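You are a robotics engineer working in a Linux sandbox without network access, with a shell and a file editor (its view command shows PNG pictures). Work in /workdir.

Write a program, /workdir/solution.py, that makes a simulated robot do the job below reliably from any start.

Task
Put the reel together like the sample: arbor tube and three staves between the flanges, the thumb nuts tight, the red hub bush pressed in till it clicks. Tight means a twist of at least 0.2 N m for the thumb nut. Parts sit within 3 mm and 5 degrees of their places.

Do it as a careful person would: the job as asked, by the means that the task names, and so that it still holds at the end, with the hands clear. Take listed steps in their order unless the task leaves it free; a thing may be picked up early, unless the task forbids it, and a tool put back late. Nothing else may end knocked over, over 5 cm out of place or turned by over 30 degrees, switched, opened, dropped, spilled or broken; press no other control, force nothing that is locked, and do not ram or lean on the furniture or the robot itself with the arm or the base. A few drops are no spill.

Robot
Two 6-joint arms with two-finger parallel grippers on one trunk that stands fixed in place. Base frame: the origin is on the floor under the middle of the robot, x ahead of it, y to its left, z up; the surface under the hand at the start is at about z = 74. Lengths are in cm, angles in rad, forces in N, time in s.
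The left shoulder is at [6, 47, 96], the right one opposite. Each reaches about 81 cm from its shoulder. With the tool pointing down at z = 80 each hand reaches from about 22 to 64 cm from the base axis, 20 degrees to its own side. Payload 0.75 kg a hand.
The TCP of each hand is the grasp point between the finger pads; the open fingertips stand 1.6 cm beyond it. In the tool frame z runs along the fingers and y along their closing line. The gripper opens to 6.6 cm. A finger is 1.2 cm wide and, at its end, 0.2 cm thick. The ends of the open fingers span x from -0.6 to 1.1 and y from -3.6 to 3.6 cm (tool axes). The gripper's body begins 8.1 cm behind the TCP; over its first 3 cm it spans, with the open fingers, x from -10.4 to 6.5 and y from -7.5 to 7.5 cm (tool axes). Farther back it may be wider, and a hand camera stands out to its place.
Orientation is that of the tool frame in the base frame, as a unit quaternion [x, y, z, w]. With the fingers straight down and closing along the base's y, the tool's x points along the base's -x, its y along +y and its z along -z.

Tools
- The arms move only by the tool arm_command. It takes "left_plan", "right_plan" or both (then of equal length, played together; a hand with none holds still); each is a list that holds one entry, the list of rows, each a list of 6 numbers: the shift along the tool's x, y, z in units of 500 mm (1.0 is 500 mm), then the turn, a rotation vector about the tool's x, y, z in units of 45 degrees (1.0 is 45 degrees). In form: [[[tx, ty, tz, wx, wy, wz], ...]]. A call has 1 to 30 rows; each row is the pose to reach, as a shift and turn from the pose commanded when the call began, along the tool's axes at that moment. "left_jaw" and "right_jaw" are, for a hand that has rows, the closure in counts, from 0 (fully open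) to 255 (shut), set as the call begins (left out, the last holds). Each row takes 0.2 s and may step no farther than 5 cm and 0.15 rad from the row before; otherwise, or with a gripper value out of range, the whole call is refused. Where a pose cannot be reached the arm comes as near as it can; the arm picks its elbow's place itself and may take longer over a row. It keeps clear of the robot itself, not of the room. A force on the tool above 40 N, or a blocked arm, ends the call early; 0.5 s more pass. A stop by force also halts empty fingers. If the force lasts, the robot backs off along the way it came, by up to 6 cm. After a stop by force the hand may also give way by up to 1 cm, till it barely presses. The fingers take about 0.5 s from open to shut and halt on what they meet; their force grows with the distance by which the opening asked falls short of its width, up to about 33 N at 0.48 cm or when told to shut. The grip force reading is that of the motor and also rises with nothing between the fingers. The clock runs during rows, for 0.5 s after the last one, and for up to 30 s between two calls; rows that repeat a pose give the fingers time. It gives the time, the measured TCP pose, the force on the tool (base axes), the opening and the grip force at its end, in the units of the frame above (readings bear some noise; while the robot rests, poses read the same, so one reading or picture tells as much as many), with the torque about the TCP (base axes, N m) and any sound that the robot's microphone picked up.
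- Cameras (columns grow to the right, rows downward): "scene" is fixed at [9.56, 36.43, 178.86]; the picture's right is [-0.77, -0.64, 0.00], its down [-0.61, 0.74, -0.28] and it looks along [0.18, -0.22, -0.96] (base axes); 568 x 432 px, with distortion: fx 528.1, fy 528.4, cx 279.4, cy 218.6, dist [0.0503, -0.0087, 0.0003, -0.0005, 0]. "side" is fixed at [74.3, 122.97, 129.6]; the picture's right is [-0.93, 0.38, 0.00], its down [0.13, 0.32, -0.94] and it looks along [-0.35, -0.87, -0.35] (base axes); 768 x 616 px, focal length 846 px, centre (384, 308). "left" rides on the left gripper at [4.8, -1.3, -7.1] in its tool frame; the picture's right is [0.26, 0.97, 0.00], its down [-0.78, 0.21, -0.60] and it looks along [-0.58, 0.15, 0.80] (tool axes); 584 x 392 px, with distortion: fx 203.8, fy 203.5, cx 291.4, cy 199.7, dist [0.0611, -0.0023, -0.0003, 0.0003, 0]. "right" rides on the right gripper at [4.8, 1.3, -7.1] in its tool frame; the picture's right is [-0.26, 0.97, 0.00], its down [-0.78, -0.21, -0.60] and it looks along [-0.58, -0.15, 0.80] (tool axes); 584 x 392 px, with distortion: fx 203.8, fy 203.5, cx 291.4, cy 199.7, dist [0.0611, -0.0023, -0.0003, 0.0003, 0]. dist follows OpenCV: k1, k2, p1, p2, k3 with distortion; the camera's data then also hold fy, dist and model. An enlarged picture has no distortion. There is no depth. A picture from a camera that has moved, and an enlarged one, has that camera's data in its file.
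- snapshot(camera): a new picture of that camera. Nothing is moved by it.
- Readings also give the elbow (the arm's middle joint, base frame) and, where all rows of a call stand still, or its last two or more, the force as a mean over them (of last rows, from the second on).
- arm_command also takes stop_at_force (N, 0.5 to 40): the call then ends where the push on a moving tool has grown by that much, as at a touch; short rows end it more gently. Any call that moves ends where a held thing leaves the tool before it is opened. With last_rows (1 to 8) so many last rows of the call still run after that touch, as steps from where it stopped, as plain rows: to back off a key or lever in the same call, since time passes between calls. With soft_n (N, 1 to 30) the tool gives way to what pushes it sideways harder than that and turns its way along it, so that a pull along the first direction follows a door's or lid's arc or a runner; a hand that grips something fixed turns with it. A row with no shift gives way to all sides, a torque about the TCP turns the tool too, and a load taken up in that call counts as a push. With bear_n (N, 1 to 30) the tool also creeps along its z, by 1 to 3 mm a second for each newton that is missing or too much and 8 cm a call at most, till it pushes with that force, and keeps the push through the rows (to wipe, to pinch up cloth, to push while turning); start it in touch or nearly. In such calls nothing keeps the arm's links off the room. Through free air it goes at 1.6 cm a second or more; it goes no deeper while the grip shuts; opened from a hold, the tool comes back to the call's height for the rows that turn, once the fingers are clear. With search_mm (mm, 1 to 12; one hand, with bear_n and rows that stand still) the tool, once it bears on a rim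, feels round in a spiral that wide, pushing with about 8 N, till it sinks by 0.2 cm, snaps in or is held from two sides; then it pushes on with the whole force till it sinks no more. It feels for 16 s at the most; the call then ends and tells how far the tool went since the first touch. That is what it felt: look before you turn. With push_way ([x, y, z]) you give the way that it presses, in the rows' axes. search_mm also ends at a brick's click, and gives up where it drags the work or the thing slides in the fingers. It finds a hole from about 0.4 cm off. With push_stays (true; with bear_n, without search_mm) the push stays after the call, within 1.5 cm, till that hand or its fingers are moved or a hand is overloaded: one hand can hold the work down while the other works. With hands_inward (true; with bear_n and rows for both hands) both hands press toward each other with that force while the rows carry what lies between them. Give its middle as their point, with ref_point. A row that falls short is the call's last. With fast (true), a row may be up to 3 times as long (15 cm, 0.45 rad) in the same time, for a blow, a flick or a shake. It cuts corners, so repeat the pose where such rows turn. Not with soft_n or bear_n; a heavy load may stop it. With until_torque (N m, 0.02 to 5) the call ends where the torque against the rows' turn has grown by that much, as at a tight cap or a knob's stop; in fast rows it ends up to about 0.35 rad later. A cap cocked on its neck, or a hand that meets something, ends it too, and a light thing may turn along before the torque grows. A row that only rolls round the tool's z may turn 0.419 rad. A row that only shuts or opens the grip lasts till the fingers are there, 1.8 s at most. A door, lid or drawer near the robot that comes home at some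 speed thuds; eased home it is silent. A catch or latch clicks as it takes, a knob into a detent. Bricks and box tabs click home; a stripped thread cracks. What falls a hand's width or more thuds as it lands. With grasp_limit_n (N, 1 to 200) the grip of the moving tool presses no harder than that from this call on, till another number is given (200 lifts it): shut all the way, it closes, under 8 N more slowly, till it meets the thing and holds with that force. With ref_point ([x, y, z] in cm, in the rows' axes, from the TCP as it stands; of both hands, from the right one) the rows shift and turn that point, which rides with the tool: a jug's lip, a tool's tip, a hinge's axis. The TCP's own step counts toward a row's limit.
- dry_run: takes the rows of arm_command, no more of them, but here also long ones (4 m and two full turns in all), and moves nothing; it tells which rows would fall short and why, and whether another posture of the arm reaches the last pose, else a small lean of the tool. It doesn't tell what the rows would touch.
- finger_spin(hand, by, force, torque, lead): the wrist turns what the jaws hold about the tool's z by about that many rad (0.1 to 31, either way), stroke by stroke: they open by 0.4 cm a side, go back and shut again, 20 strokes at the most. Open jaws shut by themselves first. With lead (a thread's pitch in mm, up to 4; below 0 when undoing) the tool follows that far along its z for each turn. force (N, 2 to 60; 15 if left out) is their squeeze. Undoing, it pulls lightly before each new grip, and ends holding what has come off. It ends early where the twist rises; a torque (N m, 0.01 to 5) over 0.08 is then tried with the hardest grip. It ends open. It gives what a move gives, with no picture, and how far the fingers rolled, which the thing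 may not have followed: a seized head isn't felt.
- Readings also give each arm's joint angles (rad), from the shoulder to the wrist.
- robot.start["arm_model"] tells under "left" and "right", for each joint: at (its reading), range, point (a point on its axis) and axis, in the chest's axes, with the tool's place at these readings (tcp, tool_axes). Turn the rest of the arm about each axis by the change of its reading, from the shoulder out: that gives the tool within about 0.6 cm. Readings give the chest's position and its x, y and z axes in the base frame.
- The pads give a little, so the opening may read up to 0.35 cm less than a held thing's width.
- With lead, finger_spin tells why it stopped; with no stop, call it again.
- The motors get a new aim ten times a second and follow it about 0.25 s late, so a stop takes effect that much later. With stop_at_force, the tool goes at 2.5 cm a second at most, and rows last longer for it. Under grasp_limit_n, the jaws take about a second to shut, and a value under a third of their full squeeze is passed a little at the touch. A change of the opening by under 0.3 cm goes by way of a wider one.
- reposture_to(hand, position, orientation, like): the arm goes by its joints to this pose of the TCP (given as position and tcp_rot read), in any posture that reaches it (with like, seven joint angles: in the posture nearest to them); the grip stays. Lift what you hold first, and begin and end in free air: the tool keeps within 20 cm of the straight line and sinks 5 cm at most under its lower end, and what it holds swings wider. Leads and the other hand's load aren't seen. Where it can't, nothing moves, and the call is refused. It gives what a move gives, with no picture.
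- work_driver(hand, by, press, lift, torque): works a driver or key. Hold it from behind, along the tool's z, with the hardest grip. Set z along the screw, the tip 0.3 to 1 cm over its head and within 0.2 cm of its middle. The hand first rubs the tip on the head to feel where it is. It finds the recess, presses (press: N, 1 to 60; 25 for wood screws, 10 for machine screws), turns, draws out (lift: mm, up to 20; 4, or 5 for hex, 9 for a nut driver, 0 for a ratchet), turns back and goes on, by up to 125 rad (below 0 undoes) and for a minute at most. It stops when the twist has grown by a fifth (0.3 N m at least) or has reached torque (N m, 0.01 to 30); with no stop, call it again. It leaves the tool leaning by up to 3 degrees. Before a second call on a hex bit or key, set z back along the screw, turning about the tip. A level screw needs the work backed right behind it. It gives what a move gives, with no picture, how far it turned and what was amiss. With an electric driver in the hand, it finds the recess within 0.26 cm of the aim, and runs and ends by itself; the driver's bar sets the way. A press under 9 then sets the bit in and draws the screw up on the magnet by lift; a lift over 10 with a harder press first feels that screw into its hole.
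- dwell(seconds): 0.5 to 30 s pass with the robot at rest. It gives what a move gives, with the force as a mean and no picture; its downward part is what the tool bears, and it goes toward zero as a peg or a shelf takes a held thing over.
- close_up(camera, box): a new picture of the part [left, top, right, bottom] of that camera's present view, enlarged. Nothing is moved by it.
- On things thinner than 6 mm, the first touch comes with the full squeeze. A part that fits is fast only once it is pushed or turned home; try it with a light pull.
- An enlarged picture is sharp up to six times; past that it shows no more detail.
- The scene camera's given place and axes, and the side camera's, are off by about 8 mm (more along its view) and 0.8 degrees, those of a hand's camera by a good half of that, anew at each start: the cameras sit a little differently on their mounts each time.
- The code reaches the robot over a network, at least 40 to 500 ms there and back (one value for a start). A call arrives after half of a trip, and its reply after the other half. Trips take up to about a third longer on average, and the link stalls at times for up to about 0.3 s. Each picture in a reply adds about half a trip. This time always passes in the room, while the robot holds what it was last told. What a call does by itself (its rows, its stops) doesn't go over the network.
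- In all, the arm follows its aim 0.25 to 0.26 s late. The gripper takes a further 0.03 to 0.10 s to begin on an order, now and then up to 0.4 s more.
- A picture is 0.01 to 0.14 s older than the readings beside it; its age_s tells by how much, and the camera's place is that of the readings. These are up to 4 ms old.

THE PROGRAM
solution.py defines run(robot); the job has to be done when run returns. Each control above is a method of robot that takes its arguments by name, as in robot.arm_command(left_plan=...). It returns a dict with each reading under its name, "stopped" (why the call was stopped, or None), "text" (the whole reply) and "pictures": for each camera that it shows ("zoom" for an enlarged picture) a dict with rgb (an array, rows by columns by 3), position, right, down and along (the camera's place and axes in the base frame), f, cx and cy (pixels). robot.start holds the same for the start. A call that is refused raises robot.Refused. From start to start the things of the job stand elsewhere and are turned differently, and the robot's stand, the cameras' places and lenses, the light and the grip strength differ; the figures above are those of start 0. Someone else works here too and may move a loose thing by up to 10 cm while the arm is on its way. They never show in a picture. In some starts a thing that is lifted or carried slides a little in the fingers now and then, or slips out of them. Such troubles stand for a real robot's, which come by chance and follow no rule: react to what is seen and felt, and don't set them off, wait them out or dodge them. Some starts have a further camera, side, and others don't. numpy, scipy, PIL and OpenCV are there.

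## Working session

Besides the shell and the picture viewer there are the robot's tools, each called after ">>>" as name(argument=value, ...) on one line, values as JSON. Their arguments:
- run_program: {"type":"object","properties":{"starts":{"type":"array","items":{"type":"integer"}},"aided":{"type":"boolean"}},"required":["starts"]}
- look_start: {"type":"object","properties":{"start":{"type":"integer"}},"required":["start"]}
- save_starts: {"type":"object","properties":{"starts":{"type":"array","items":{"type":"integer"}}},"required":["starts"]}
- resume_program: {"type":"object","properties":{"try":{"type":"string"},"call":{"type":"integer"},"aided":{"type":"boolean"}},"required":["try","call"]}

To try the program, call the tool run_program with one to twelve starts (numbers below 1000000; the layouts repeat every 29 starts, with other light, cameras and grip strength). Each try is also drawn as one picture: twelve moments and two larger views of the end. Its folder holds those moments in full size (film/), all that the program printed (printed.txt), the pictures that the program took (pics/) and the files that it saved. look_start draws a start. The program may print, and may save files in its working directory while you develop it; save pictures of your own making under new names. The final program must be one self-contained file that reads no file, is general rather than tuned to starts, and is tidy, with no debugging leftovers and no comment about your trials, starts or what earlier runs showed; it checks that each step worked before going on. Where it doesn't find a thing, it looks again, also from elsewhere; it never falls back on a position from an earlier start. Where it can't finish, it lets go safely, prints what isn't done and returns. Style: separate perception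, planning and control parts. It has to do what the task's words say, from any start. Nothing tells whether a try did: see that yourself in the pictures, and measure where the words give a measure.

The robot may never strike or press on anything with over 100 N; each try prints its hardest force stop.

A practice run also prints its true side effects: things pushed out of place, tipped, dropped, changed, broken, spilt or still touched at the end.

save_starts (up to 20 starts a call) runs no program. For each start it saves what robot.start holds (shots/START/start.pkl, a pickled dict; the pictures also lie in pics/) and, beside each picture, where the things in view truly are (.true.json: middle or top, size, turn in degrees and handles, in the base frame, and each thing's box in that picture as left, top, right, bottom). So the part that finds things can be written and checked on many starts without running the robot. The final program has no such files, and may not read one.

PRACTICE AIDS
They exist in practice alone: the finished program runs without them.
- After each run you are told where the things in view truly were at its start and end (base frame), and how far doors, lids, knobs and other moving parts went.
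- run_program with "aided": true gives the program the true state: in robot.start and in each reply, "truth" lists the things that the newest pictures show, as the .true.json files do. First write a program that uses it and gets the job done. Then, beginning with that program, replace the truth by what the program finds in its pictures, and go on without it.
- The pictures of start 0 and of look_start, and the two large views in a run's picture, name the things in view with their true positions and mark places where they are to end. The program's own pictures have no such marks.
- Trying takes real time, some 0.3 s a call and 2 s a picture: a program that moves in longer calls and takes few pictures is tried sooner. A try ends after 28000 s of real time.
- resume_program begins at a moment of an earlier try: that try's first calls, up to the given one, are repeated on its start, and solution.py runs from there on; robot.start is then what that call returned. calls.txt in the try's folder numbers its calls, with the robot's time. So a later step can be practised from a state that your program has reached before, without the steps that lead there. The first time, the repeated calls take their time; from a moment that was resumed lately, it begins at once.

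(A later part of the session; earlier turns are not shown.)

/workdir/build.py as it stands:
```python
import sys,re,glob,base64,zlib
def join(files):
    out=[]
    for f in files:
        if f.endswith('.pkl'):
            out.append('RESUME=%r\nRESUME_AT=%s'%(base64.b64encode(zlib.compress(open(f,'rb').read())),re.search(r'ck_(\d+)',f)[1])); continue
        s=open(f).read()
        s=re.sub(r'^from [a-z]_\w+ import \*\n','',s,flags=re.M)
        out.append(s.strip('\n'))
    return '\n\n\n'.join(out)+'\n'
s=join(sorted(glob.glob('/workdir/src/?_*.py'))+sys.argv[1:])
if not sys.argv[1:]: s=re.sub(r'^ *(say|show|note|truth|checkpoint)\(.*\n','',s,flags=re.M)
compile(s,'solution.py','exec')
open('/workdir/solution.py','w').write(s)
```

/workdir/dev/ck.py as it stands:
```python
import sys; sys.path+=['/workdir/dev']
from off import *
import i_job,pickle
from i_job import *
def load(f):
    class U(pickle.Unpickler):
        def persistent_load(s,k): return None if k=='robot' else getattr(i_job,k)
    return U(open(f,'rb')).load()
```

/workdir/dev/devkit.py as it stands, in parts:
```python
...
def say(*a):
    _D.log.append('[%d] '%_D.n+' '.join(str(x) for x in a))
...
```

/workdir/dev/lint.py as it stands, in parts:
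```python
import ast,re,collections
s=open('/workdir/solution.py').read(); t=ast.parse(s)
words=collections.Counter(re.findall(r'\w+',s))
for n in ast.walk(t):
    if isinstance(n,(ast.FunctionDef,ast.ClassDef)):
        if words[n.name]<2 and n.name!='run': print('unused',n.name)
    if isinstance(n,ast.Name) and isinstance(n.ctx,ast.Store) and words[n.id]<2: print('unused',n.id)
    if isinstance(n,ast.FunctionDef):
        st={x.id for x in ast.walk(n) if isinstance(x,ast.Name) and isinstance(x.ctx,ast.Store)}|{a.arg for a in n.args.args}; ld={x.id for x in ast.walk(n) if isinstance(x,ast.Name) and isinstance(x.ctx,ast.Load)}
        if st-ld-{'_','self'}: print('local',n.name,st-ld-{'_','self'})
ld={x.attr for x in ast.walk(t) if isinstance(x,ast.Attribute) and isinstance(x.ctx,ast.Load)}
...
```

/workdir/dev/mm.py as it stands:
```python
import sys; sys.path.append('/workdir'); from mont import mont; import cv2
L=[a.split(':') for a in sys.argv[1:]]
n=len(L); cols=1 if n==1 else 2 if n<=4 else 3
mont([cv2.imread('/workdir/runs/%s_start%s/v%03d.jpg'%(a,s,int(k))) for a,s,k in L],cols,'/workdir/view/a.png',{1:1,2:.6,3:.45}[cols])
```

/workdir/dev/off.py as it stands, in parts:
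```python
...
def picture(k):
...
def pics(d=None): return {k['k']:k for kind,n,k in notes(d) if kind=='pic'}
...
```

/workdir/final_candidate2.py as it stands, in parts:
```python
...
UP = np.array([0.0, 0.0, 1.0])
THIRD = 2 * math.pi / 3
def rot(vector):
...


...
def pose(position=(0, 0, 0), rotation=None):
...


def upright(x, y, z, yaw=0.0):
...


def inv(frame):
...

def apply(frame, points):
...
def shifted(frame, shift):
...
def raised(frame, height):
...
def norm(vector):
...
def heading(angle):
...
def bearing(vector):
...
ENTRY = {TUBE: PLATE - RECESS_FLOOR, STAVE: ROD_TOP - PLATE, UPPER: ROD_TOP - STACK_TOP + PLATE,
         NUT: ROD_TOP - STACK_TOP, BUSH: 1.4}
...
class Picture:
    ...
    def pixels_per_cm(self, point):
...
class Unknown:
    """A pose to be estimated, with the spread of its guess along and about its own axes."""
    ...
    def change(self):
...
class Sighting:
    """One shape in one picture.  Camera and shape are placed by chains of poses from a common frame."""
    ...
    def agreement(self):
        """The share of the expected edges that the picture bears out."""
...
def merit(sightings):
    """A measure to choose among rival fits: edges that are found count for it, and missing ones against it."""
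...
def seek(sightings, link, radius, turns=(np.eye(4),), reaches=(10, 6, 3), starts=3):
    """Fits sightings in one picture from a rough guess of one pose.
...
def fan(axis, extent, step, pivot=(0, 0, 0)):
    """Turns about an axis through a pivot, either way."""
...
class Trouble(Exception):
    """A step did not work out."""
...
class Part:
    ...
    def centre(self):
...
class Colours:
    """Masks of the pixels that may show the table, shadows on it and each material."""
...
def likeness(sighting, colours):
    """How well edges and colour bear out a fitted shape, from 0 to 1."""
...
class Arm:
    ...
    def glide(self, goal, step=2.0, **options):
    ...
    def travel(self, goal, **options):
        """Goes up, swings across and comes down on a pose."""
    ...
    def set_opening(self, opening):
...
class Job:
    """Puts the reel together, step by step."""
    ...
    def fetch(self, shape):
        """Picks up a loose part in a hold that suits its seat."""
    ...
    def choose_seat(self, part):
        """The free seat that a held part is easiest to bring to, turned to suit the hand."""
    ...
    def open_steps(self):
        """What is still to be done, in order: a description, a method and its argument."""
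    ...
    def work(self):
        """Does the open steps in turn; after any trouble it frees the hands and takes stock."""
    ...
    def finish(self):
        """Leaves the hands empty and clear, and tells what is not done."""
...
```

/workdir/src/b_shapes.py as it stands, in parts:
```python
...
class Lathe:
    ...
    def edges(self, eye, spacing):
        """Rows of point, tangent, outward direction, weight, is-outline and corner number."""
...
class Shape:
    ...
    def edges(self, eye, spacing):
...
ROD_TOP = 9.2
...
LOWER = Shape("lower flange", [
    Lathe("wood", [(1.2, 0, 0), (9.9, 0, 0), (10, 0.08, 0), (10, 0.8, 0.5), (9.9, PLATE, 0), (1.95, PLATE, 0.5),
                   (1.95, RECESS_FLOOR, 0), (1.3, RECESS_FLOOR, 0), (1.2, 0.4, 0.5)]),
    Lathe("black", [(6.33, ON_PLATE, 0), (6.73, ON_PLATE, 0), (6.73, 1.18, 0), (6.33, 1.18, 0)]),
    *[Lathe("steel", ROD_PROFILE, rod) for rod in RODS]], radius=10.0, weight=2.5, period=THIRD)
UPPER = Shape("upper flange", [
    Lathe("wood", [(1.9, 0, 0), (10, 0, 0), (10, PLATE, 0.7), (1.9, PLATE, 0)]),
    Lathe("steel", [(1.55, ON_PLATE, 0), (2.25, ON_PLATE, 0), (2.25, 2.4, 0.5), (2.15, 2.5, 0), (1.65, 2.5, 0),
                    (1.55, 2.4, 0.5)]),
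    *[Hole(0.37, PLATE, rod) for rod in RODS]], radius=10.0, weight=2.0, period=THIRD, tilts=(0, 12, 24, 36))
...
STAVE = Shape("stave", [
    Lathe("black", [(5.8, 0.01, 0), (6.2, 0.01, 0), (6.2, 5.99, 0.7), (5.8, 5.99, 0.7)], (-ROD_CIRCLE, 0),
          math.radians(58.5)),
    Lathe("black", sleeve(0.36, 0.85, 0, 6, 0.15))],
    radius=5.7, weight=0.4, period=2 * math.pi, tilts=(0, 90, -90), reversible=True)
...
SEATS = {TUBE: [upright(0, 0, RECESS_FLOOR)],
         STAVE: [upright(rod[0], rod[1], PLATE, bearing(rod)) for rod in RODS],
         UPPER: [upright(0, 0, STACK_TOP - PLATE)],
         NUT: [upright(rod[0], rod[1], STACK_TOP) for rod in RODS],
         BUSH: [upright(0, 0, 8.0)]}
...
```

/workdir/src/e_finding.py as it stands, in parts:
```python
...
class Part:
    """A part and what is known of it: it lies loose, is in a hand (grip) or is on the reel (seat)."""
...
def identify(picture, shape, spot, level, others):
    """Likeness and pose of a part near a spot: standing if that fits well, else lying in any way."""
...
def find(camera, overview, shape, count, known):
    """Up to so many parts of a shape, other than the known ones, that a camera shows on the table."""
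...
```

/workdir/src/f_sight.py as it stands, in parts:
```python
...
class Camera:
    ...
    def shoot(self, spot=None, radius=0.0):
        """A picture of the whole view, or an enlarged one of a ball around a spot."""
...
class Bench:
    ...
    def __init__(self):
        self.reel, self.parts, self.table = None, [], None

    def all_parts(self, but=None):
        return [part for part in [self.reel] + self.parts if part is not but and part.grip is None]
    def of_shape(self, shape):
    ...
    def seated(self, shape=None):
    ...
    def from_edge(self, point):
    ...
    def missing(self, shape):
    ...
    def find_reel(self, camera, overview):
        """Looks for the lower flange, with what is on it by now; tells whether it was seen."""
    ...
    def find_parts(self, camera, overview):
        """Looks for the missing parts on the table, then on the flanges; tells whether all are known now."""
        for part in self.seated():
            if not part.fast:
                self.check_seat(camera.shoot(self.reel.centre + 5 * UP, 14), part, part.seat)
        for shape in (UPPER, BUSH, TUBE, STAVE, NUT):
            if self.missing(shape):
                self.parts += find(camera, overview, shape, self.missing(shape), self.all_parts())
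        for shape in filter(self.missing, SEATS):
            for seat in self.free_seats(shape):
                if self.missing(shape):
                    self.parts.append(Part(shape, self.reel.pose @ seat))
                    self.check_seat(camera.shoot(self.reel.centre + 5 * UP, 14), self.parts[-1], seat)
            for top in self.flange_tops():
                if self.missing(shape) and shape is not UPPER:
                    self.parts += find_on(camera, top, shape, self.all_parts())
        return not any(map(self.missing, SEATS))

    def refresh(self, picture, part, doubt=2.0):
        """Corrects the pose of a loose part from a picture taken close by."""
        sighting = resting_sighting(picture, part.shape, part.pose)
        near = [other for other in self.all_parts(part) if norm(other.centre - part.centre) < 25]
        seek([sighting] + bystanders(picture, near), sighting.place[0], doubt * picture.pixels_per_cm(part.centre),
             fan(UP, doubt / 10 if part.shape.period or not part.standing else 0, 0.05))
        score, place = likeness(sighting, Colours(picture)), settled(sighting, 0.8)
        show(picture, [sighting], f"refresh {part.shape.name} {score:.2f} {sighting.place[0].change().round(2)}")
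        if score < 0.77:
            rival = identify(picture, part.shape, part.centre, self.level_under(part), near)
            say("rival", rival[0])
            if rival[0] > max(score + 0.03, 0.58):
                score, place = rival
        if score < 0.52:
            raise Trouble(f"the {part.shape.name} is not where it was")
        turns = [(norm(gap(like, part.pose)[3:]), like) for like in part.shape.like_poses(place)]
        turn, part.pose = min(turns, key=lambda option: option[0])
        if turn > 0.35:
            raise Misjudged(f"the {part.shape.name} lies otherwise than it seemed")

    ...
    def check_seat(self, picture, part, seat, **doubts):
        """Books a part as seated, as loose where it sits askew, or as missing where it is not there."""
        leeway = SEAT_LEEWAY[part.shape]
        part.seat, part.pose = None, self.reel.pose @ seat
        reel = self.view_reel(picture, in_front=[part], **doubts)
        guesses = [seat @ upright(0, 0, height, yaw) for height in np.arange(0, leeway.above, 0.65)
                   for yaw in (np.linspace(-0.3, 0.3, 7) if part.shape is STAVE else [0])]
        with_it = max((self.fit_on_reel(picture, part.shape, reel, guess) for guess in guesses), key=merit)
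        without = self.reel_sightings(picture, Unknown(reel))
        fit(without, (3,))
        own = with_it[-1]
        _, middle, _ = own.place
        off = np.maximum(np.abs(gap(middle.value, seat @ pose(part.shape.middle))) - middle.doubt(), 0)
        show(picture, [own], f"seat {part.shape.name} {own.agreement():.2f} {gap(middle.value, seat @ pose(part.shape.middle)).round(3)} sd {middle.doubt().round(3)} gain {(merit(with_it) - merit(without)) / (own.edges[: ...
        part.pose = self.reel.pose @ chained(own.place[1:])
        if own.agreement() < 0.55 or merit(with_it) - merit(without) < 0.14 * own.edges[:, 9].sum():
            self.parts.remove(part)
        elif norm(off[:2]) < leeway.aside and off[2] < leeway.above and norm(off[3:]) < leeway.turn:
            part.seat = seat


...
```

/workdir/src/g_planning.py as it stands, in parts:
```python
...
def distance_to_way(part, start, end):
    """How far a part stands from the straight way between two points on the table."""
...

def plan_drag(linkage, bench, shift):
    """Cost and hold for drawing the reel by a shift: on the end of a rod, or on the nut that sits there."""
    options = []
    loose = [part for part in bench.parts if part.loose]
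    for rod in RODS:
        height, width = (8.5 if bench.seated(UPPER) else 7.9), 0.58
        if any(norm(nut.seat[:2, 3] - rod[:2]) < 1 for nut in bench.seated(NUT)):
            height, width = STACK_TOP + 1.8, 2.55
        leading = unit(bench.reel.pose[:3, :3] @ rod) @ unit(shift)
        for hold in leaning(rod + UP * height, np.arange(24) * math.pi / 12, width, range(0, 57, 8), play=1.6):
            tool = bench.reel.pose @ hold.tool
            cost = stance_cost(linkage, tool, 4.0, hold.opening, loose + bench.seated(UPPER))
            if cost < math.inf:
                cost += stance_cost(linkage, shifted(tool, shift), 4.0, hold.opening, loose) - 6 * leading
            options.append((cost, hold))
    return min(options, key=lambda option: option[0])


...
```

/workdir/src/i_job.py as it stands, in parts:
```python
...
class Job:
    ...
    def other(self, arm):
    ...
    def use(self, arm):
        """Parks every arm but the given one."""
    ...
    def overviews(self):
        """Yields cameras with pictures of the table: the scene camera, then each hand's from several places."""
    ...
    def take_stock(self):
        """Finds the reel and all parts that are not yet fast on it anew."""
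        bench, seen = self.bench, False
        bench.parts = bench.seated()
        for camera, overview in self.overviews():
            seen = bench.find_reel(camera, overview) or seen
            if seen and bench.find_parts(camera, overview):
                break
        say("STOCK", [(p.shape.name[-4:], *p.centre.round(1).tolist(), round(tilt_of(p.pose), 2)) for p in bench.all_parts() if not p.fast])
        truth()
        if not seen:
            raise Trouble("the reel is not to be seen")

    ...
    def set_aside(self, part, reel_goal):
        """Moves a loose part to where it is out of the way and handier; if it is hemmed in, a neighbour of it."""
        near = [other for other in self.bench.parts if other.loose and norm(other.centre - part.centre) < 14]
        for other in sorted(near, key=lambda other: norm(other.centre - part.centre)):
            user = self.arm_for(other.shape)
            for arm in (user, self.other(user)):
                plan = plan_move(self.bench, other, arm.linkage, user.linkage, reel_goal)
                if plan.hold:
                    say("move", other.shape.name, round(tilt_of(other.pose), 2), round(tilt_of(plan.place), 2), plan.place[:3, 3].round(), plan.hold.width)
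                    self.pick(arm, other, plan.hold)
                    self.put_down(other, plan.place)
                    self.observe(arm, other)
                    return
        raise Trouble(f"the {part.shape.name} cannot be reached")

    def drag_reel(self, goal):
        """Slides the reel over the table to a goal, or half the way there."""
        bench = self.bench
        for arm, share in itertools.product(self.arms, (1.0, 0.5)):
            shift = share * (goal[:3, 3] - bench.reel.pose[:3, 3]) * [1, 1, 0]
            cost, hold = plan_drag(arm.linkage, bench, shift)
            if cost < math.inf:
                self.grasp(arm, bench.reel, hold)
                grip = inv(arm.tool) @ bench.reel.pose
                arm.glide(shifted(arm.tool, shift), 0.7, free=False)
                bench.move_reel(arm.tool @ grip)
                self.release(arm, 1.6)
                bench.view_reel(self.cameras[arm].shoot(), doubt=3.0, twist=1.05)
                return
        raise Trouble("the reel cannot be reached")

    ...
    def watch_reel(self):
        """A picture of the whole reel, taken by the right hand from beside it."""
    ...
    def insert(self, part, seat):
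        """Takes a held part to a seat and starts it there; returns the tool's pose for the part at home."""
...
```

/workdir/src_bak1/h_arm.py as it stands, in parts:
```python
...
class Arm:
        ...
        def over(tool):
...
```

```bash
cd /workdir && f(){ ./L runs/040_start$1 | awk -F'[][]' -v b=$2 -v c=$3 '$2>=b && $2<=c' | grep -E "$4" | sed "s/, 0.0)//g; s/[(),']//g" | cut -c1-${5:-150}; }; echo 229; f 229 264 530 "STOCK|move|TROUBLE|refresh|rival"; echo 226; f 226 729 895 "STOCK|move|TROUBLE"; echo 215; f 215 378 470 "STOCK|move|TROUBLE"; sed -n '/^def identify/,$p' src/e_finding.py | grep -v "say(\|show("
```

```text
229
[265] TROUBLE the thumb nut has slipped out
[277] STOCK [ange 35.5 -6.2 75.0 bush 23.7 20.0 75.2  nut 21.5 -14.7 75.2  nut 22.5 -22.2 75.2  nut 31.3 -18.1 7
[277] move thumb nut 0.0 0.0 [ 35. -25. 74.] 2.6
[279] v85 refresh thumb nut 0.79 [ 0.29 0.07 0.17 -0. -0. -0. ]
[282] v86 refresh thumb nut 0.84 [-0.01 0. 0.07 -0. -0. 0. ]
[293] v88 refresh thumb nut 0.82 [ 0.02 0.04 0.09 -0. -0. -0. ]
[295] v89 refresh thumb nut 0.82 [-0.02 0.01 0.1 0. -0. 0. ]
[298] v90 refresh thumb nut 0.87 [-0.07 -0.04 0.07 0. -0. 0. ]
[380] move thumb nut 0.0 0.0 [ 35. -25. 74.] 2.6
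[382] v107 refresh thumb nut 0.81 [ 0.31 -0.02 0.15 -0. -0. -0. ]
[385] v108 refresh thumb nut 0.78 [-0.06 0.02 0.06 0. -0. -0. ]
[396] v110 refresh thumb nut 0.81 [ 0.09 0.05 0.09 0. -0. -0. ]
[398] v111 refresh thumb nut 0.81 [-0.03 -0.03 0.1 0. -0. -0. ]
[401] v112 refresh thumb nut 0.88 [-0.06 0. 0.06 0. -0. 0. ]
[503] TROUBLE the thumb nut cannot be reached
[512] STOCK [ange 34.7 -6.5 75.0  nut 31.8 -2.4 83.6  nut 39.6 -6.0 83.5 0.01 bush 23.7 20.0 75.2  nut 30.7 -18.5 75
[514] v143 refresh thumb nut 0.03 [-0.78 0.75 0.02 -0. 0. 0. ]
[514] rival 0.14802631578947367
[514] TROUBLE the thumb nut is not where it was
[526] STOCK [ange 34.7 -6.5 75.0  nut 31.8 -2.4 83.6  nut 39.6 -6.0 83.5 0.01 bush 23.7 20.0 75.2  nut 30.7 -18.5 75
[528] v150 refresh thumb nut 0.04 [-0.87 0.8 0.02 -0. 0. 0. ]
[528] rival 0.16567385303899332
[528] TROUBLE the thumb nut is not where it was
226
[729] TROUBLE the right arm stopped in row 28 right hand: the held thing left the tool; the commanded pose is now the measured one
[743] STOCK [ange 38.6 -9.6 74.4  nut 43.5 -8.9 82.9 bush 28.0 1.5 75.2  nut 26.8 -39.8 75.3 1.57  nut 30.9 -21.3 75
[743] move thumb nut 1.57 0.0 [ 40. -35. 74.] 2.6
[883] TROUBLE the thumb nut cannot be reached
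[892] STOCK [ange 37.5 -10.2 74.4  nut 42.3 -9.1 83.0  nut 34.1 -6.6 82.9 bush 28.0 1.5 75.2  nut 30.9 -21.3 75.
[892] TROUBLE the thumb nut cannot be reached
215
[378] TROUBLE the right arm stopped in row 13 right hand: the held thing left the tool; the commanded pose is now the measured one
[411] STOCK [ange 38.5 -6.5 74.5 bush 33.4 21.0 75.2  nut 41.3 -32.5 75.2  nut 44.4 -26.9 75.2  nut 38.3 -6.8 83
[411] TROUBLE the thumb nut cannot be reached
[440] STOCK [ange 38.5 -6.4 74.5 bush 33.4 21.0 75.2  nut 41.3 -32.5 75.2  nut 44.4 -26.9 75.2  nut 38.3 -6.7 83
[440] TROUBLE the thumb nut cannot be reached
[465] STOCK [ange 38.5 -6.5 74.5 bush 33.4 21.0 75.2  nut 41.3 -32.5 75.2  nut 44.4 -26.9 75.2  nut 76.8 7.2 75.
def identify(picture, shape, spot, level, others):
    """Likeness and pose of a part near a spot: standing if that fits well, else lying in any way."""
    best = (0.0, None)
    for tilt in shape.tilts:
        score, place = best_match(picture, shape, spot, resting_poses(shape, [tilt], level), others)
        if score > best[0] + 0.02:
            best = (score, place)
        if best[0] > 0.8 and not tilt:
            break
    return best


def settled(sighting, leeway=0.0):
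    """The fitted pose of a resting part, moved along the line of sight to within a leeway of its proper height."""
    link, picture = sighting.place[0], sighting.picture
    height = link.guess[2, 3] + np.clip(link.change()[2], -leeway, leeway)
    middle = picture.point_at(picture.pixels_of(link.value[:3, 3]), height)
    turn = link.value[:3, :3] if tilt_of(link.value) > 0.04 else rot(UP * yaw_of(link.value))
    return pose(middle, turn) @ sighting.place[1].value


def erase(mask, picture, part):
    pixels = picture.pixels_of(apply(part.pose, part.shape.hull))
    corners = cv2.convexHull(np.clip(pixels, -5000, 5000).astype(np.int32))
    cv2.fillConvexPoly(mask, corners, 0)
    cv2.polylines(mask, [corners], True, 0, 5)


def within_reach(picture):
    """A mask of the pixels that show the table's level where an arm may get to."""
    rays = picture.rays(np.dstack(np.meshgrid(*map(np.arange, picture.size)))) @ picture.pose[:3, :3].T
    spots = picture.pose[:2, 3] + rays[..., :2] * (TABLE - picture.pose[2, 3]) / np.minimum(rays[..., 2:], -0.01)
    return np.linalg.norm(np.abs(spots) - SHOULDER, axis=2) < FARTHEST


def discs(colours, scale):
    """A mask for each large wooden disc in a picture."""
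    wood = opened(~opened(~opened(colours.masks["wood"], 1.5 * scale), 7 * scale), 7 * scale)
    count, labels = cv2.connectedComponents(wood.astype(np.uint8))
    return [cv2.dilate((labels == label).astype(np.uint8), np.ones((5, 5))) > 0 for label in range(1, count)
            if colours.table[labels == label].mean() < 0.2]


def find(camera, overview, shape, count, known):
    """Up to so many parts of a shape, other than the known ones, that a camera shows on the table."""
    colours = Colours(overview)
    scale = overview.f / (overview.pose[2, 3] - TABLE)
    table = cv2.erode(filled_hull(colours.table).astype(np.uint8), np.ones((3, 3)), iterations=int(0.8 * scale)) > 0
    mask = colours.masks[shape.material] & table & ~colours.shadow & within_reach(overview)
    for disc in discs(colours, scale):
        is_sample = (colours.masks["red"] & disc).sum() > 4 * scale ** 2
        if is_sample or shape.material in ("card", "brass"):
            mask &= ~disc
    mask = mask.astype(np.float32)
    for part in known:
        erase(mask, overview, part)
    found, least = {}, 0.7 if shape.material == "wood" else 0.52
    for _ in range(count + 5):
        density = cv2.GaussianBlur(mask, (0, 0), 0.45 * shape.radius * scale)
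        sure = [part for part, score in found.items() if score > least + 0.17]
        if len(sure) == count or density.max() < 0.04:
            break
        pixel = np.unravel_index(density.argmax(), density.shape)[::-1]
        cv2.circle(mask, tuple(map(int, pixel)), int(max(0.8 * shape.radius, 2) * scale), 0, -1)
        spot = overview.point_at(pixel, TABLE + (1 if shape.material == "wood" else shape.height / 2))
        picture = camera.shoot(spot, max(shape.radius + 5, 9))
        score, place = identify(picture, shape, spot, TABLE, known + sure)
        if score > least:
            part = Part(shape, place)
            foot = overview.pixels_of(np.array([[*part.centre[:2], TABLE]]))
            if share_in(table, overview, foot) and all(norm(part.centre - other.centre) > 2 for other in found):
                found[part] = score - 0.1 * (not part.standing)
                erase(mask, overview, part)
    return sorted(found, key=found.get, reverse=True)[:count]


def find_on(camera, middle, shape, known):
    """A part of a shape that has come to lie on the flange whose top has the given middle, as a list."""
    picture, cell = camera.shoot(middle, 14), 0.2
    steps = np.arange(-10, 10.01, cell)
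    points = middle + np.array([(x, y, 0.03) for x in steps for y in steps])
    pixels = picture.pixels_of(points)
    bare = picture.shows(pixels) & (np.linalg.norm(points - middle, axis=1) < LOWER.radius)
    for part in known:
        bare &= ~part.shape.hides(apply(inv(part.pose), picture.pose[:3, 3]), apply(inv(part.pose), points))
    bare = cv2.erode(bare.reshape(len(steps), -1).astype(np.uint8), np.ones((3, 3))) > 0
    if not bare.any():
        return []
    tones = picture.sample(pixels.reshape(*bare.shape, 2))
    odd = (bare * np.clip(contrast(tones - np.median(tones[bare], axis=0)) - 0.12, 0, 0.3)).astype(np.float32)
    for _ in range(4):
        peak = cv2.GaussianBlur(odd, (0, 0), 0.45 * shape.radius / cell).argmax()
        cv2.circle(odd, divmod(int(peak), len(steps))[::-1], int(2.2 / cell), 0, -1)
        spot = points[peak] + UP
        score, place = identify(camera.shoot(spot, shape.radius + 6), shape, spot, middle[2], known)
        if score > 0.58:
            return [Part(shape, place)]
    return []
```

```bash
cd /workdir && cat > /tmp/e.py <<'E'
import sys; sys.path.insert(0,'/workdir'); from sub import *
F='src/f_sight.py'
sub(F,'''        self.reel, self.parts, self.table = None, [], None
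''','''        self.reel, self.parts, self.table = None, [], None
        self.vacant = []
''')
sub(F,'''                self.parts += find(camera, overview, shape, self.missing(shape), self.all_parts())
''','''                vacant = [part.centre for part in self.vacant if part.shape is shape]
                found = find(camera, overview, shape, self.missing(shape) + len(vacant), self.all_parts())
                credible = [part for part in found if all(norm(part.centre - spot) > 1.5 for spot in vacant)]
                self.parts += credible[:self.missing(shape)]
''')
sub(F,'''        """Looks for the missing parts on the table, then on the flanges; tells whether all are known now."""
''','''        """Looks for the missing parts on the table, then on the flanges; tells whether all are known now.

        What shows up on a spot that a close look has just found vacant is passed over.
        """
''')
sub(F,'''                    self.parts.append(Part(shape, self.reel.pose @ seat))
                    self.check_seat(camera.shoot(self.reel.centre + 5 * UP, 14), self.parts[-1], seat)
''','''                    picture = camera.shoot(self.reel.centre + 5 * UP, 14)
                    self.check_seat(picture, Part(shape, self.reel.pose @ seat), seat)
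''')
sub(F,'''        if score < 0.52:
''','''        if score < 0.52:
            self.vacant.append(part)
''')
sub(F,'''        if own.agreement() < 0.55 or merit(with_it) - merit(without) < 0.14 * own.edges[:, 9].sum():
            self.parts.remove(part)
        elif norm(off[:2]) < leeway.aside and off[2] < leeway.above and norm(off[3:]) < leeway.turn:
            part.seat = seat
''','''        self.parts = [other for other in self.parts if other is not part]
        if own.agreement() > 0.55 and merit(with_it) - merit(without) > 0.14 * own.edges[:, 9].sum():
            self.parts.append(part)
            if norm(off[:2]) < leeway.aside and off[2] < leeway.above and norm(off[3:]) < leeway.turn:
                part.seat = seat

    def find_cover(self, picture):
        """Looks from the side for an upper flange that has been left on the rods; tells whether it is there."""
        seat = SEATS[UPPER][0]
        with contextlib.suppress(Trouble):
            self.check_seat(picture, Part(UPPER, self.reel.pose @ seat), seat)
        if not self.of_shape(UPPER):
            rod_tops = apply(self.reel.pose, UP * ROD_TOP)
            score, place = identify(picture, UPPER, rod_tops + UP, rod_tops[2], [])
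            say("cover", score)
            if score > 0.7:
                self.parts.append(Part(UPPER, place))
        return bool(self.of_shape(UPPER))
''')
J='src/i_job.py'
cut(J,'''        bench, seen = self.bench, False''','''        say("STOCK"''','''        bench = self.bench
        bench.parts = bench.seated()
        seen = covered = False
        if bench.missing(UPPER) and not bench.missing(STAVE):
            self.use(self.right)
            seen = covered = bench.find_cover(self.watch_reel())
        for camera, overview in self.overviews():
            seen |= covered or bench.find_reel(camera, overview)
            if seen and bench.find_parts(camera, overview):
                break
        bench.vacant.clear()
''')
sub(J,'''                    return
        raise Trouble(f"the {part.shape.name} cannot be reached")
''','''                    return
        retreat = plan_retreat(self.bench, part)
        if retreat is not None:
            self.drag_reel(retreat)
        raise Trouble(f"the {part.shape.name} cannot be reached")
''')
sub(J,'''        """Moves a loose part to where it is out of the way and handier; if it is hemmed in, a neighbour of it."""
''','''        """Moves a loose part to where it is handier; if it is hemmed in, moves a neighbour or the reel instead."""
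''')
sub('src/g_planning.py','def plan_drag(','''def plan_retreat(bench, part):
    """Where to draw the reel to make room round a part that lies close beside it, if that is so."""
    reel, loose = bench.reel.pose, [other for other in bench.parts if other.loose]
    away = (reel[:3, 3] - part.centre) * [1, 1, 0]
    if not LOWER.radius < norm(away) < LOWER.radius + 7:
        return None
    goals = [shifted(reel, 3 / math.cos(turn) * heading(bearing(away) + turn)) for turn in (0, 0.5, -0.5, 1, -1)]

    def in_the_way(goal):
        return sum(distance_to_way(other, goal[:3, 3], goal[:3, 3]) < LOWER.radius + 0.8 for other in loose)

    return min((goal for goal in goals if bench.from_edge(goal[:3, 3]) > 6.5), key=in_the_way, default=None)


def plan_drag(''')
E
python /tmp/e.py; grep -n "^def resting_poses" -A32 src/e_finding.py | grep -v "show("; grep -n "^UPPER = " -A8 src/b_shapes.py | grep tilts; ls runs/040_start2{06,26,29}/ck_* | sed 's/runs.040_start//; s/.pkl//' | tr '\n' ' '; python build.py dev/devkit.py dev/m3.py runs/040_start206/ck_343.pkl
```

```text
96:def resting_poses(shape, tilts, level):
97-    """Poses of a part on a level face, at the given tilts and all yaws that differ."""
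98-    step = math.radians(8 if shape.period else 15)
99-    return [shape.resting(UP * level, yaw, tilt) for tilt in tilts for yaw in
100-            np.arange(0, (shape.period or step / 2) if tilt % 180 == 0 else math.pi * (2 - shape.reversible), step)]
101-
102-
103-def best_match(picture, shape, spot, stances, others):
104-    """Likeness and pose of the best fit of a shape near a spot, over its ways to rest."""
105-    radius = picture.pixels_per_cm(spot) * np.clip(0.6 * shape.radius, 2.0, 4.0)
106-    around = bystanders(picture, [part for part in others if norm(part.centre - spot) < part.shape.radius + 14])
107-    trials = []
108-    for stance in stances:
109-        middle = apply(stance, shape.middle)
110-        place = shifted(stance, picture.point_at(picture.pixels_of(spot), middle[2]) - middle)
111-        sighting = resting_sighting(picture, shape, place, 0.008 * norm(picture.pose[:3, 3] - spot))
112-        if traced([sighting]):
113-            trials.append((*best_shifts([sighting], radius, 1)[0], sighting))
114-    best, colours = (0.0, None), Colours(picture)
115-    for _, shift, sighting in sorted(trials, key=lambda trial: -trial[0])[:3]:
116-        slide([sighting], free_links([sighting]), shift)
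117-        fit([sighting] + around, (9, 5, 3))
118-        best = max(best, (likeness(sighting, colours), settled(sighting)), key=lambda match: match[0])
119-    return best
120-
121-
122-def identify(picture, shape, spot, level, others):
123-    """Likeness and pose of a part near a spot: standing if that fits well, else lying in any way."""
124-    best = (0.0, None)
125-    for tilt in shape.tilts:
126-        score, place = best_match(picture, shape, spot, resting_poses(shape, [tilt], level), others)
127-        if score > best[0] + 0.02:
128-            best = (score, place)
195-    *[Hole(0.37, PLATE, rod) for rod in RODS]], radius=10.0, weight=2.0, period=THIRD, tilts=(0, 12, 24, 36))
197-             radius=1.8, weight=0.2, tilts=(0, 90), reversible=True)
206/ck_1 206/ck_113 206/ck_157 206/ck_170 206/ck_212 206/ck_225 206/ck_279 206/ck_322 206/ck_343 206/ck_371 206/ck_394 206/ck_417 206/ck_440 206/ck_463 206/ck_486 206/ck_509 206/ck_532 226/ck_1 226/ck_128 226/ck_195 226/ck_227 226/ck_240 226/ck_283 226/ck_286 226/ck_304 226/ck_322 226/ck_344 226/ck_369 226/ck_446 226/ck_509 226/ck_536 226/ck_550 226/ck_573 226/ck_674 226/ck_700 226/ck_714 226/ck_730 226/ck_883 226/ck_884 226/ck_893 226/ck_901 226/ck_909 226/ck_917 226/ck_925 226/ck_933 226/ck_941 226/ck_949 226/ck_98 229/ck_1 229/ck_114 229/ck_139 229/ck_168 229/ck_198 229/ck_213 229/ck_251 229/ck_266 229/ck_380 229/ck_503 229/ck_504 229/ck_515 229/ck_529 229/ck_543 229/ck_557 229/ck_571 229/ck_585 229/ck_599 229/ck_613 
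```

```bash
cd /workdir && cat > dev/m6.py <<'E'
def print(*a): pass
def main(robot,job):
    job.bench.__dict__.setdefault('vacant',[]); plain=Job.open_steps; n=sum(s[0].startswith('fit') for s in job.open_steps())
    def steps(self):
        s=plain(self); return s if sum(x[0].startswith('fit') for x in s)>=n or self.shaken or sys._getframe(1).f_lineno>LINE else []
    import sys; LINE=Job.work.__code__.co_firstlineno+5
    Job.open_steps=steps
    if 'SPOIL' in globals(): SPOIL(job)
    try: job.work()
    except Exception: say(traceback.format_exc())
    job.finish()
E
cat > dev/sp1.py <<'E'
def SPOIL(job):
    part=job.fetch(UPPER); arm=part.hand; seat=job.choose_seat(part)
    arm.travel(shifted(job.bench.reel.pose@seat@upright(0,0,0,0.3)@inv(part.grip),np.array([-0.6,1.0,ENTRY[UPPER]+1.2])))
    arm.set_opening(arm.opening+1.2); arm.glide(raised(arm.tool,3)); arm.set_opening(0) if not setattr(arm,'held',None) else 0; job.shaken=True
E
cat > R <<'E'
#!/bin/bash
cd /workdir; ./L | grep -E "STOCK|move|TROUBLE|Error|RESULT|cover|seat |work spot" | sed "s/, 0.0)//g; s/[(),']//g" | cut -c1-130 | head -${1:-14}
E
chmod +x R; python build.py dev/devkit.py dev/m6.py runs/040_start206/ck_343.pkl
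```

```text
(no output)
```

>>> resume_program(try="040_start206", call=343, aided=true)

```text
start 206: the program ran to its end; ended at 691 s after 17 calls; force stops 0; side effects: none; picture: runs/041_start206/film.png
truly, at the start (base frame, cm): lower reel flange middle [53.5, 1.4, 78.6], turned -104.0 degrees; arbor tube middle [45.8, -16.2, 77.6], turned -71.0 degrees; upper reel flange middle [49.5, 32.7, 75.3], turned -83.0 degrees; barrel stave middle [66.8, -18.3, 77.0], turned -92.0 degrees; barrel stave middle [50.9, -24.5, 77.0], turned -116.0 degrees; barrel stave middle [46.4, -32.2, 77.0], turned -95.0 degrees; hub bush middle [37.0, 8.9, 75.2], turned -90.0 degrees; thumb nut middle [36.2, -9.9, 75.2], turned 173.0 degrees; thumb nut middle [39.2, -26.9, 75.2], turned -31.0 degrees; thumb nut middle [38.6, -37.7, 75.2], turned -139.0 degrees
truly, at the end (base frame, cm): lower reel flange middle [42.9, -9.4, 78.6], turned -107.0 degrees; arbor tube middle [42.9, -9.4, 78.1], turned -128.0 degrees; upper reel flange middle [43.0, -9.3, 82.1], turned -106.0 degrees; barrel stave middle [39.6, -12.5, 77.9], turned -137.0 degrees; barrel stave middle [47.3, -10.7, 77.9], turned -17.0 degrees; barrel stave middle [41.8, -4.9, 77.9], turned 104.0 degrees; hub bush middle [37.0, 8.9, 75.2], turned -90.0 degrees; thumb nut middle [47.8, -40.8, 75.2], turned 143.0 degrees; thumb nut middle [39.2, -26.9, 75.2], turned -31.0 degrees; thumb nut middle [38.6, -37.7, 75.2], turned -139.0 degrees
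```

```bash
cd /workdir && ./R; python build.py dev/devkit.py dev/sp1.py dev/m6.py runs/040_start206/ck_322.pkl
```

```text
[350] v2 seat upper flange 0.95 [0.002 0.038 0.106 0.002 0.003 0.006] gain 0.64
[353] v4 seat upper flange 0.86 [-0.075 0.028 0.111 -0.001 0.001 0.007] gain 0.60
[357] STOCK [ange 43.0 -9.4 74.5 ange 43.1 -9.4 81.6 bush 37.1 8.9 75.2  nut 39.2 -27.0 75.2  nut 47.9 -41.1 75.
[359] v6 seat upper flange 0.96 [-0.005 0.038 0.095 0.002 0.003 0.006] gain 0.64
[360] RESULT [fit the thumb nut fit the thumb nut fit the thumb nut fit the hub bush]
```

>>> resume_program(try="040_start206", call=322, aided=true)

```text
start 206: the program ran to its end; ended at 1379 s after 279 calls; force stops 0; side effects: none; picture: runs/042_start206/film.png
truly, at the start (base frame, cm): lower reel flange middle [53.5, 1.4, 78.6], turned -104.0 degrees; arbor tube middle [45.8, -16.2, 77.6], turned -71.0 degrees; upper reel flange middle [49.5, 32.7, 75.3], turned -83.0 degrees; barrel stave middle [66.8, -18.3, 77.0], turned -92.0 degrees; barrel stave middle [50.9, -24.5, 77.0], turned -116.0 degrees; barrel stave middle [46.4, -32.2, 77.0], turned -95.0 degrees; hub bush middle [37.0, 8.9, 75.2], turned -90.0 degrees; thumb nut middle [36.2, -9.9, 75.2], turned 173.0 degrees; thumb nut middle [39.2, -26.9, 75.2], turned -31.0 degrees; thumb nut middle [38.6, -37.7, 75.2], turned -139.0 degrees
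truly, at the end (base frame, cm): lower reel flange middle [42.9, -9.3, 78.6], turned -106.0 degrees; arbor tube middle [42.8, -9.4, 78.1], turned -128.0 degrees; upper reel flange middle [41.5, -8.7, 83.7], turned -88.0 degrees; barrel stave middle [39.6, -12.5, 77.9], turned -137.0 degrees; barrel stave middle [47.3, -10.7, 77.9], turned -17.0 degrees; barrel stave middle [41.8, -4.9, 77.9], turned 104.0 degrees; hub bush middle [37.0, 8.9, 75.2], turned -90.0 degrees; thumb nut middle [47.8, -40.8, 75.2], turned 143.0 degrees; thumb nut middle [39.2, -26.9, 75.2], turned -31.0 degrees; thumb nut middle [38.6, -37.7, 75.2], turned -139.0 degrees
```

```bash
cd /workdir && ./R; python build.py dev/devkit.py dev/m6.py runs/040_start229/ck_504.pkl
```

```text
[344] v4 seat upper flange 0.16 [0.001 0.026 0.135 0.006 0.01 0.02 ] gain 0.10
[344] cover 0.37310019701660574
[366] STOCK [ange 42.9 -9.2 74.4]
[366] TROUBLE the reel is not to be seen
[370] v13 seat upper flange 0.17 [0.001 0.002 0.114 0.01 0.009 0.005] gain 0.10
[370] cover 0.43984053740151297
[392] STOCK [ange 42.9 -9.2 74.4]
[392] TROUBLE the reel is not to be seen
[396] v22 seat upper flange 0.15 [ 0.007 0.038 -0.103 0.029 0.02 -0.016] gain 0.11
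[396] cover 0.3408764911930976
[418] STOCK [ange 42.9 -9.2 74.4]
[418] TROUBLE the reel is not to be seen
[422] v31 seat upper flange 0.17 [ 0.003 0.021 0.078 0.011 0.013 -0.012] gain 0.10
[422] cover 0.33271416083916083
```

>>> resume_program(try="040_start229", call=504, aided=true)

```text
start 229: the program ran to its end; ended at 1461 s after 143 calls; force stops 0; side effects: none; picture: runs/043_start229/film.png
truly, at the start (base frame, cm): lower reel flange middle [43.0, 4.0, 78.6], turned -83.0 degrees; arbor tube middle [21.0, -4.3, 77.6], turned -108.0 degrees; upper reel flange middle [43.8, 31.7, 75.3], turned -78.0 degrees; barrel stave middle [43.5, -10.8, 77.0], turned -91.0 degrees; barrel stave middle [56.5, -14.7, 77.0], turned -99.0 degrees; barrel stave middle [40.5, -20.6, 77.0], turned -84.0 degrees; hub bush middle [23.5, 19.9, 75.2], turned -83.0 degrees; thumb nut middle [21.6, -14.5, 75.2], turned -127.0 degrees; thumb nut middle [22.7, -21.9, 75.2], turned -109.0 degrees; thumb nut middle [29.2, -22.0, 75.2], turned -97.0 degrees
truly, at the end (base frame, cm): lower reel flange middle [35.0, -4.0, 78.6], turned -88.0 degrees; arbor tube middle [35.0, -4.1, 78.0], turned -62.0 degrees; upper reel flange middle [35.0, -4.1, 82.1], turned -87.0 degrees; barrel stave middle [32.9, -8.0, 77.9], turned -117.0 degrees; barrel stave middle [32.5, -0.2, 77.9], turned 122.0 degrees; barrel stave middle [39.6, -3.8, 77.9], turned 2.0 degrees; hub bush middle [23.5, 19.9, 75.2], turned -83.0 degrees; thumb nut middle [32.3, 0.2, 83.0], turned -84.0 degrees; thumb nut middle [40.0, -3.9, 83.0], turned -75.0 degrees; thumb nut middle [32.7, -8.5, 83.0], turned -69.0 degrees
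```

```bash
cd /workdir && ./R; python build.py dev/devkit.py dev/m6.py runs/040_start226/ck_884.pkl
```

```text
[510] v4 seat thumb nut 0.94 [-0.039 -0.027 -0.055 0.005 -0.003 -0. ] gain 0.38
[511] v6 seat thumb nut 0.91 [-0.027 -0.031 -0.052 0.005 -0.004 0. ] gain 0.40
[513] STOCK [ange 34.7 -6.5 75.0  nut 31.8 -2.4 83.6  nut 39.6 -6.0 83.5 0.01 bush 23.7 20.0 75.2  nut 30.8 -18.5 75
[526] TROUBLE the thumb nut cannot be reached
[532] v13 seat thumb nut 0.92 [-0.03 -0.029 -0.046 0.004 -0.003 0. ] gain 0.42
[533] v15 seat thumb nut 0.91 [-0.018 -0.017 -0.05 0.005 -0.005 -0. ] gain 0.33
[535] STOCK [ange 35.7 -4.1 75.0  nut 32.9 0.1 83.6  nut 40.6 -3.7 83.5 0.01 bush 23.7 20.0 75.2  nut 31.5 -15.9 75.
[535] move thumb nut 0.0 0.0 [ 32. -22. 74.] 2.6
[537] TROUBLE the thumb nut is not where it was
[546] v20 seat thumb nut 0.92 [-0.029 -0.028 -0.045 0.004 -0.003 0. ] gain 0.42
[547] v22 seat thumb nut 0.91 [-0.017 -0.016 -0.05 0.005 -0.005 -0. ] gain 0.36
[550] v24 seat thumb nut 0.14 [ 0.096 0.035 0.062 -0. 0.001 -0. ] gain -0.29
[553] STOCK [ange 35.7 -4.1 75.0  nut 32.9 0.1 83.6  nut 40.6 -3.8 83.6 bush 23.7 20.0 75.2  nut 34.2 -13.5 83.6
[646] v46 seat thumb nut 0.85 [ 0.064 -0.044 0.064 -0.001 -0.002 -0. ] gain 0.36
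```

>>> resume_program(try="040_start226", call=884, aided=true)

```text
start 226: the program ran to its end; ended at 2043 s after 153 calls; force stops 0; side effects: none; picture: runs/044_start226/film.png
truly, at the start (base frame, cm): lower reel flange middle [48.5, -8.8, 78.6], turned -81.0 degrees; arbor tube middle [30.4, -12.3, 77.6], turned 87.0 degrees; upper reel flange middle [47.5, 17.6, 75.3], turned -60.0 degrees; barrel stave middle [48.3, -25.7, 77.0], turned -72.0 degrees; barrel stave middle [61.8, -24.1, 77.0], turned -93.0 degrees; barrel stave middle [37.4, -41.8, 77.0], turned -103.0 degrees; hub bush middle [28.3, 1.4, 75.2], turned -62.0 degrees; thumb nut middle [36.6, -30.9, 75.2], turned -60.0 degrees; thumb nut middle [25.8, -27.0, 75.2], turned -107.0 degrees; thumb nut middle [25.4, -36.6, 75.2], turned -76.0 degrees
truly, at the end (base frame, cm): lower reel flange middle [37.9, -10.4, 78.6], turned -84.0 degrees; arbor tube middle [37.9, -10.4, 78.0], turned 6.0 degrees; upper reel flange middle [37.9, -10.4, 82.1], turned -84.0 degrees; barrel stave middle [35.2, -6.6, 77.9], turned 127.0 degrees; barrel stave middle [36.1, -14.5, 77.9], turned -112.0 degrees; barrel stave middle [42.5, -9.8, 77.9], turned 7.0 degrees; hub bush middle [28.3, 1.4, 75.2], turned -62.0 degrees; thumb nut middle [42.9, -9.8, 83.0], turned -74.0 degrees; thumb nut middle [35.9, -14.9, 83.0], turned 41.0 degrees; thumb nut middle [34.9, -6.3, 83.0], turned 138.0 degrees
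```

```bash
cd /workdir && ./R; python build.py
```

```text
[890] v4 seat thumb nut 0.88 [-0.018 -0.022 -0.042 0.003 -0. -0. ] gain 0.32
[891] v6 seat thumb nut 0.91 [ 0.001 -0.023 -0.062 0.004 -0.001 0. ] gain 0.33
[893] STOCK [ange 37.5 -10.2 74.3  nut 42.3 -9.1 82.9  nut 34.1 -6.6 82.9 bush 28.0 1.5 75.2  nut 30.9 -21.3 75.
[904] TROUBLE the thumb nut cannot be reached
[910] v13 seat thumb nut 0.82 [-0.034 -0.049 -0.04 0.002 -0.001 0. ] gain 0.42
[911] v15 seat thumb nut 0.91 [-0.016 -0.011 -0.055 0.003 -0.001 0. ] gain 0.38
[913] STOCK [ange 38.8 -8.3 74.3  nut 43.6 -7.0 82.9  nut 35.2 -4.9 82.9 bush 28.0 1.5 75.2  nut 30.9 -21.3 75.2
[913] move thumb nut 1.19 1.57 [ 37. -32. 75.] 2.6
[927] move thumb nut 1.57 0.0 [ 38. -31. 74.] 2.6
[1036] v41 seat thumb nut 0.89 [-0.086 -0.047 0.064 0.001 -0.001 0. ] gain 0.44
[1037] RESULT [fasten the thumb nut fasten the thumb nut fasten the thumb nut fit the hub bush]
```

```bash
cd /workdir && python dev/mm.py 042:206:4 042:206:5; ./L runs/042_start206 | grep -m1 -o "upper [^;]*;"; grep -n "^UPPER = " -A4 src/b_shapes.py
```

```text
upper [41.5, -8.7, 83.7] -88.0 15;
191:UPPER = Shape("upper flange", [
192-    Lathe("wood", [(1.9, 0, 0), (10, 0, 0), (10, PLATE, 0.7), (1.9, PLATE, 0)]),
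193-    Lathe("steel", [(1.55, ON_PLATE, 0), (2.25, ON_PLATE, 0), (2.25, 2.4, 0.5), (2.15, 2.5, 0), (1.65, 2.5, 0),
194-                    (1.55, 2.4, 0.5)]),
195-    *[Hole(0.37, PLATE, rod) for rod in RODS]], radius=10.0, weight=2.0, period=THIRD, tilts=(0, 12, 24, 36))
```

View /workdir/view/a.png

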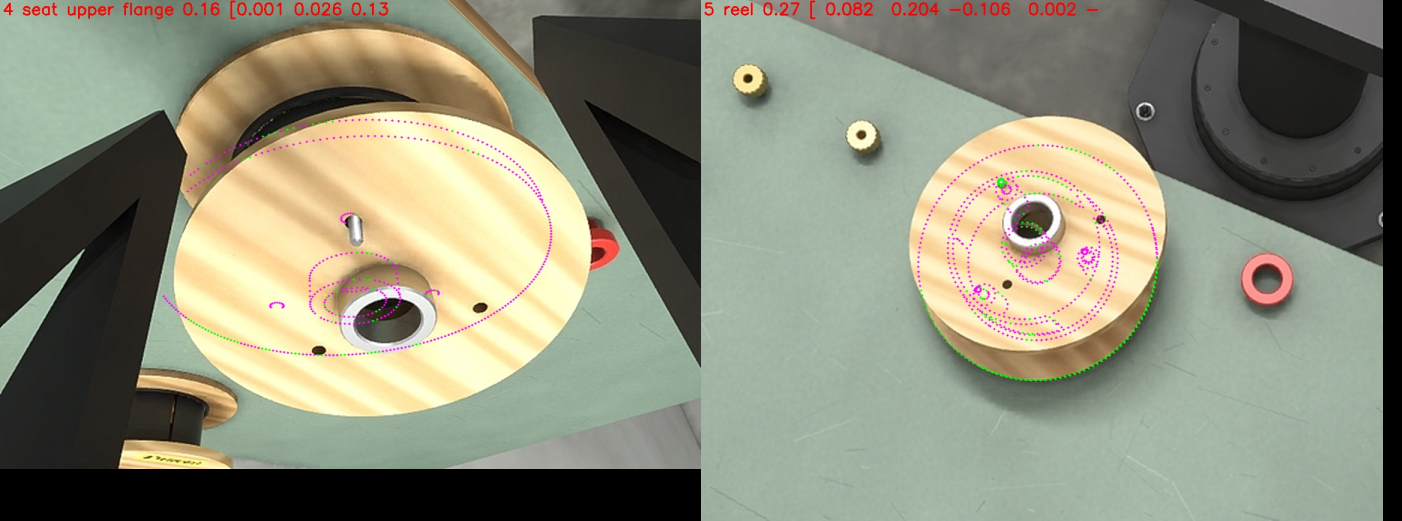

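```bash
cd /workdir && cat > /tmp/e.py <<'E'
import sys; sys.path.insert(0,'/workdir'); from sub import *
cut('src/f_sight.py','            rod_tops = apply','        return bool(self.of_shape(UPPER))','''            link = Unknown(raised(self.reel.pose, ROD_TOP - 0.4), (3.0, 3.0, 0.6), (0.2, 0.2, 1.0))
            sighting = Sighting(picture, [Unknown(picture.pose)], UPPER, [link])
            tips = [np.eye(4)] + [pose(rotation=rot(0.24 * heading(k * math.pi / 6))) for k in range(12)]
            seek([sighting], link, 4 * picture.pixels_per_cm(link.value[:3, 3]), tips, (24, 16, 10, 6, 3), 8)
            seek([sighting], link, 2, fan(UP, THIRD / 2, 0.05), (6, 3))
            say("cover", likeness(sighting, Colours(picture)), link.change().round(2))
            if likeness(sighting, Colours(picture)) > 0.7:
                self.parts.append(Part(UPPER, link.value))
''')
E
python /tmp/e.py; cat > /tmp/t6.py <<'E'
import sys; sys.path+=['/workdir/dev','/workdir/src','/workdir']
from ck import *
job=load('runs/040_start206/ck_322.pkl'); b=job.bench
P=pics('042'); Q=pics('040_start206')
for v in [P[4],P[13],P[22]]+[v for v in Q.values() if v['text'].startswith('seat stave')][-1:]:
    b.parts=b.seated(); print(b.find_cover(picture(v)),[p.centre.round(1) for p in b.of_shape(UPPER)])
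E
python /tmp/t6.py; python build.py dev/devkit.py dev/sp1.py dev/m6.py runs/040_start206/ck_322.pkl
```

```text
cover 0.9245611028810223 [ 0.3  -1.39 -0.12  0.04  0.26  0.28]
True [array([41.6, -8.5, 83.1])]
cover 0.9210934269829496 [ 0.29 -1.39 -0.12  0.04  0.26  0.28]
True [array([41.7, -8.5, 83.1])]
cover 0.9326532339415416 [ 0.39 -1.37 -0.1   0.03  0.27  0.34]
True [array([41.7, -8.5, 83.1])]
cover 0.08919743921606309 [ 3.49  0.9  -1.39  0.01 -0.17  0.33]
False []
```

>>> resume_program(try="040_start206", call=322, aided=true)

```text
start 206: the program ran to its end; ended at 771 s after 73 calls; force stops 0; side effects: none; picture: runs/045_start206/film.png
truly, at the start (base frame, cm): lower reel flange middle [53.5, 1.4, 78.6], turned -104.0 degrees; arbor tube middle [45.8, -16.2, 77.6], turned -71.0 degrees; upper reel flange middle [49.5, 32.7, 75.3], turned -83.0 degrees; barrel stave middle [66.8, -18.3, 77.0], turned -92.0 degrees; barrel stave middle [50.9, -24.5, 77.0], turned -116.0 degrees; barrel stave middle [46.4, -32.2, 77.0], turned -95.0 degrees; hub bush middle [37.0, 8.9, 75.2], turned -90.0 degrees; thumb nut middle [36.2, -9.9, 75.2], turned 173.0 degrees; thumb nut middle [39.2, -26.9, 75.2], turned -31.0 degrees; thumb nut middle [38.6, -37.7, 75.2], turned -139.0 degrees
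truly, at the end (base frame, cm): lower reel flange middle [42.9, -9.4, 78.6], turned -106.0 degrees; arbor tube middle [42.9, -9.4, 78.1], turned -128.0 degrees; upper reel flange middle [43.0, -9.5, 82.2], turned 13.0 degrees; barrel stave middle [39.6, -12.5, 77.9], turned -137.0 degrees; barrel stave middle [47.3, -10.7, 77.9], turned -17.0 degrees; barrel stave middle [41.8, -5.0, 77.9], turned 104.0 degrees; hub bush middle [37.0, 8.9, 75.2], turned -90.0 degrees; thumb nut middle [47.8, -40.8, 75.2], turned 143.0 degrees; thumb nut middle [39.2, -26.9, 75.2], turned -31.0 degrees; thumb nut middle [38.6, -37.7, 75.2], turned -139.0 degrees
```

```bash
cd /workdir && ./R; python build.py; python dev/lint.py | tail -1
```

```text
[342] v4 seat upper flange 0.15 [ 0.033 0.049 -0.127 0.028 0.007 -0.016] gain 0.11
[342] cover 0.9279576036659833 [ 0.32 -1.4 -0.15 0.04 0.26 0.31]
[348] STOCK [ange 42.9 -9.2 74.5 ange 41.6 -8.5 83.1 0.27 bush 37.0 8.9 75.2  nut 39.3 -27.1 75.2  nut 47.9 -41.1 75
[348] move upper flange 0.27 0.0 [53. 24. 74.] 4.5
[394] v16 seat upper flange 0.98 [ 0.035 0.124 0.063 0.002 0.002 -0.002] gain 0.65
[395] RESULT [fit the thumb nut fit the thumb nut fit the thumb nut fit the hub bush]
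2255 lines; long: 0
```

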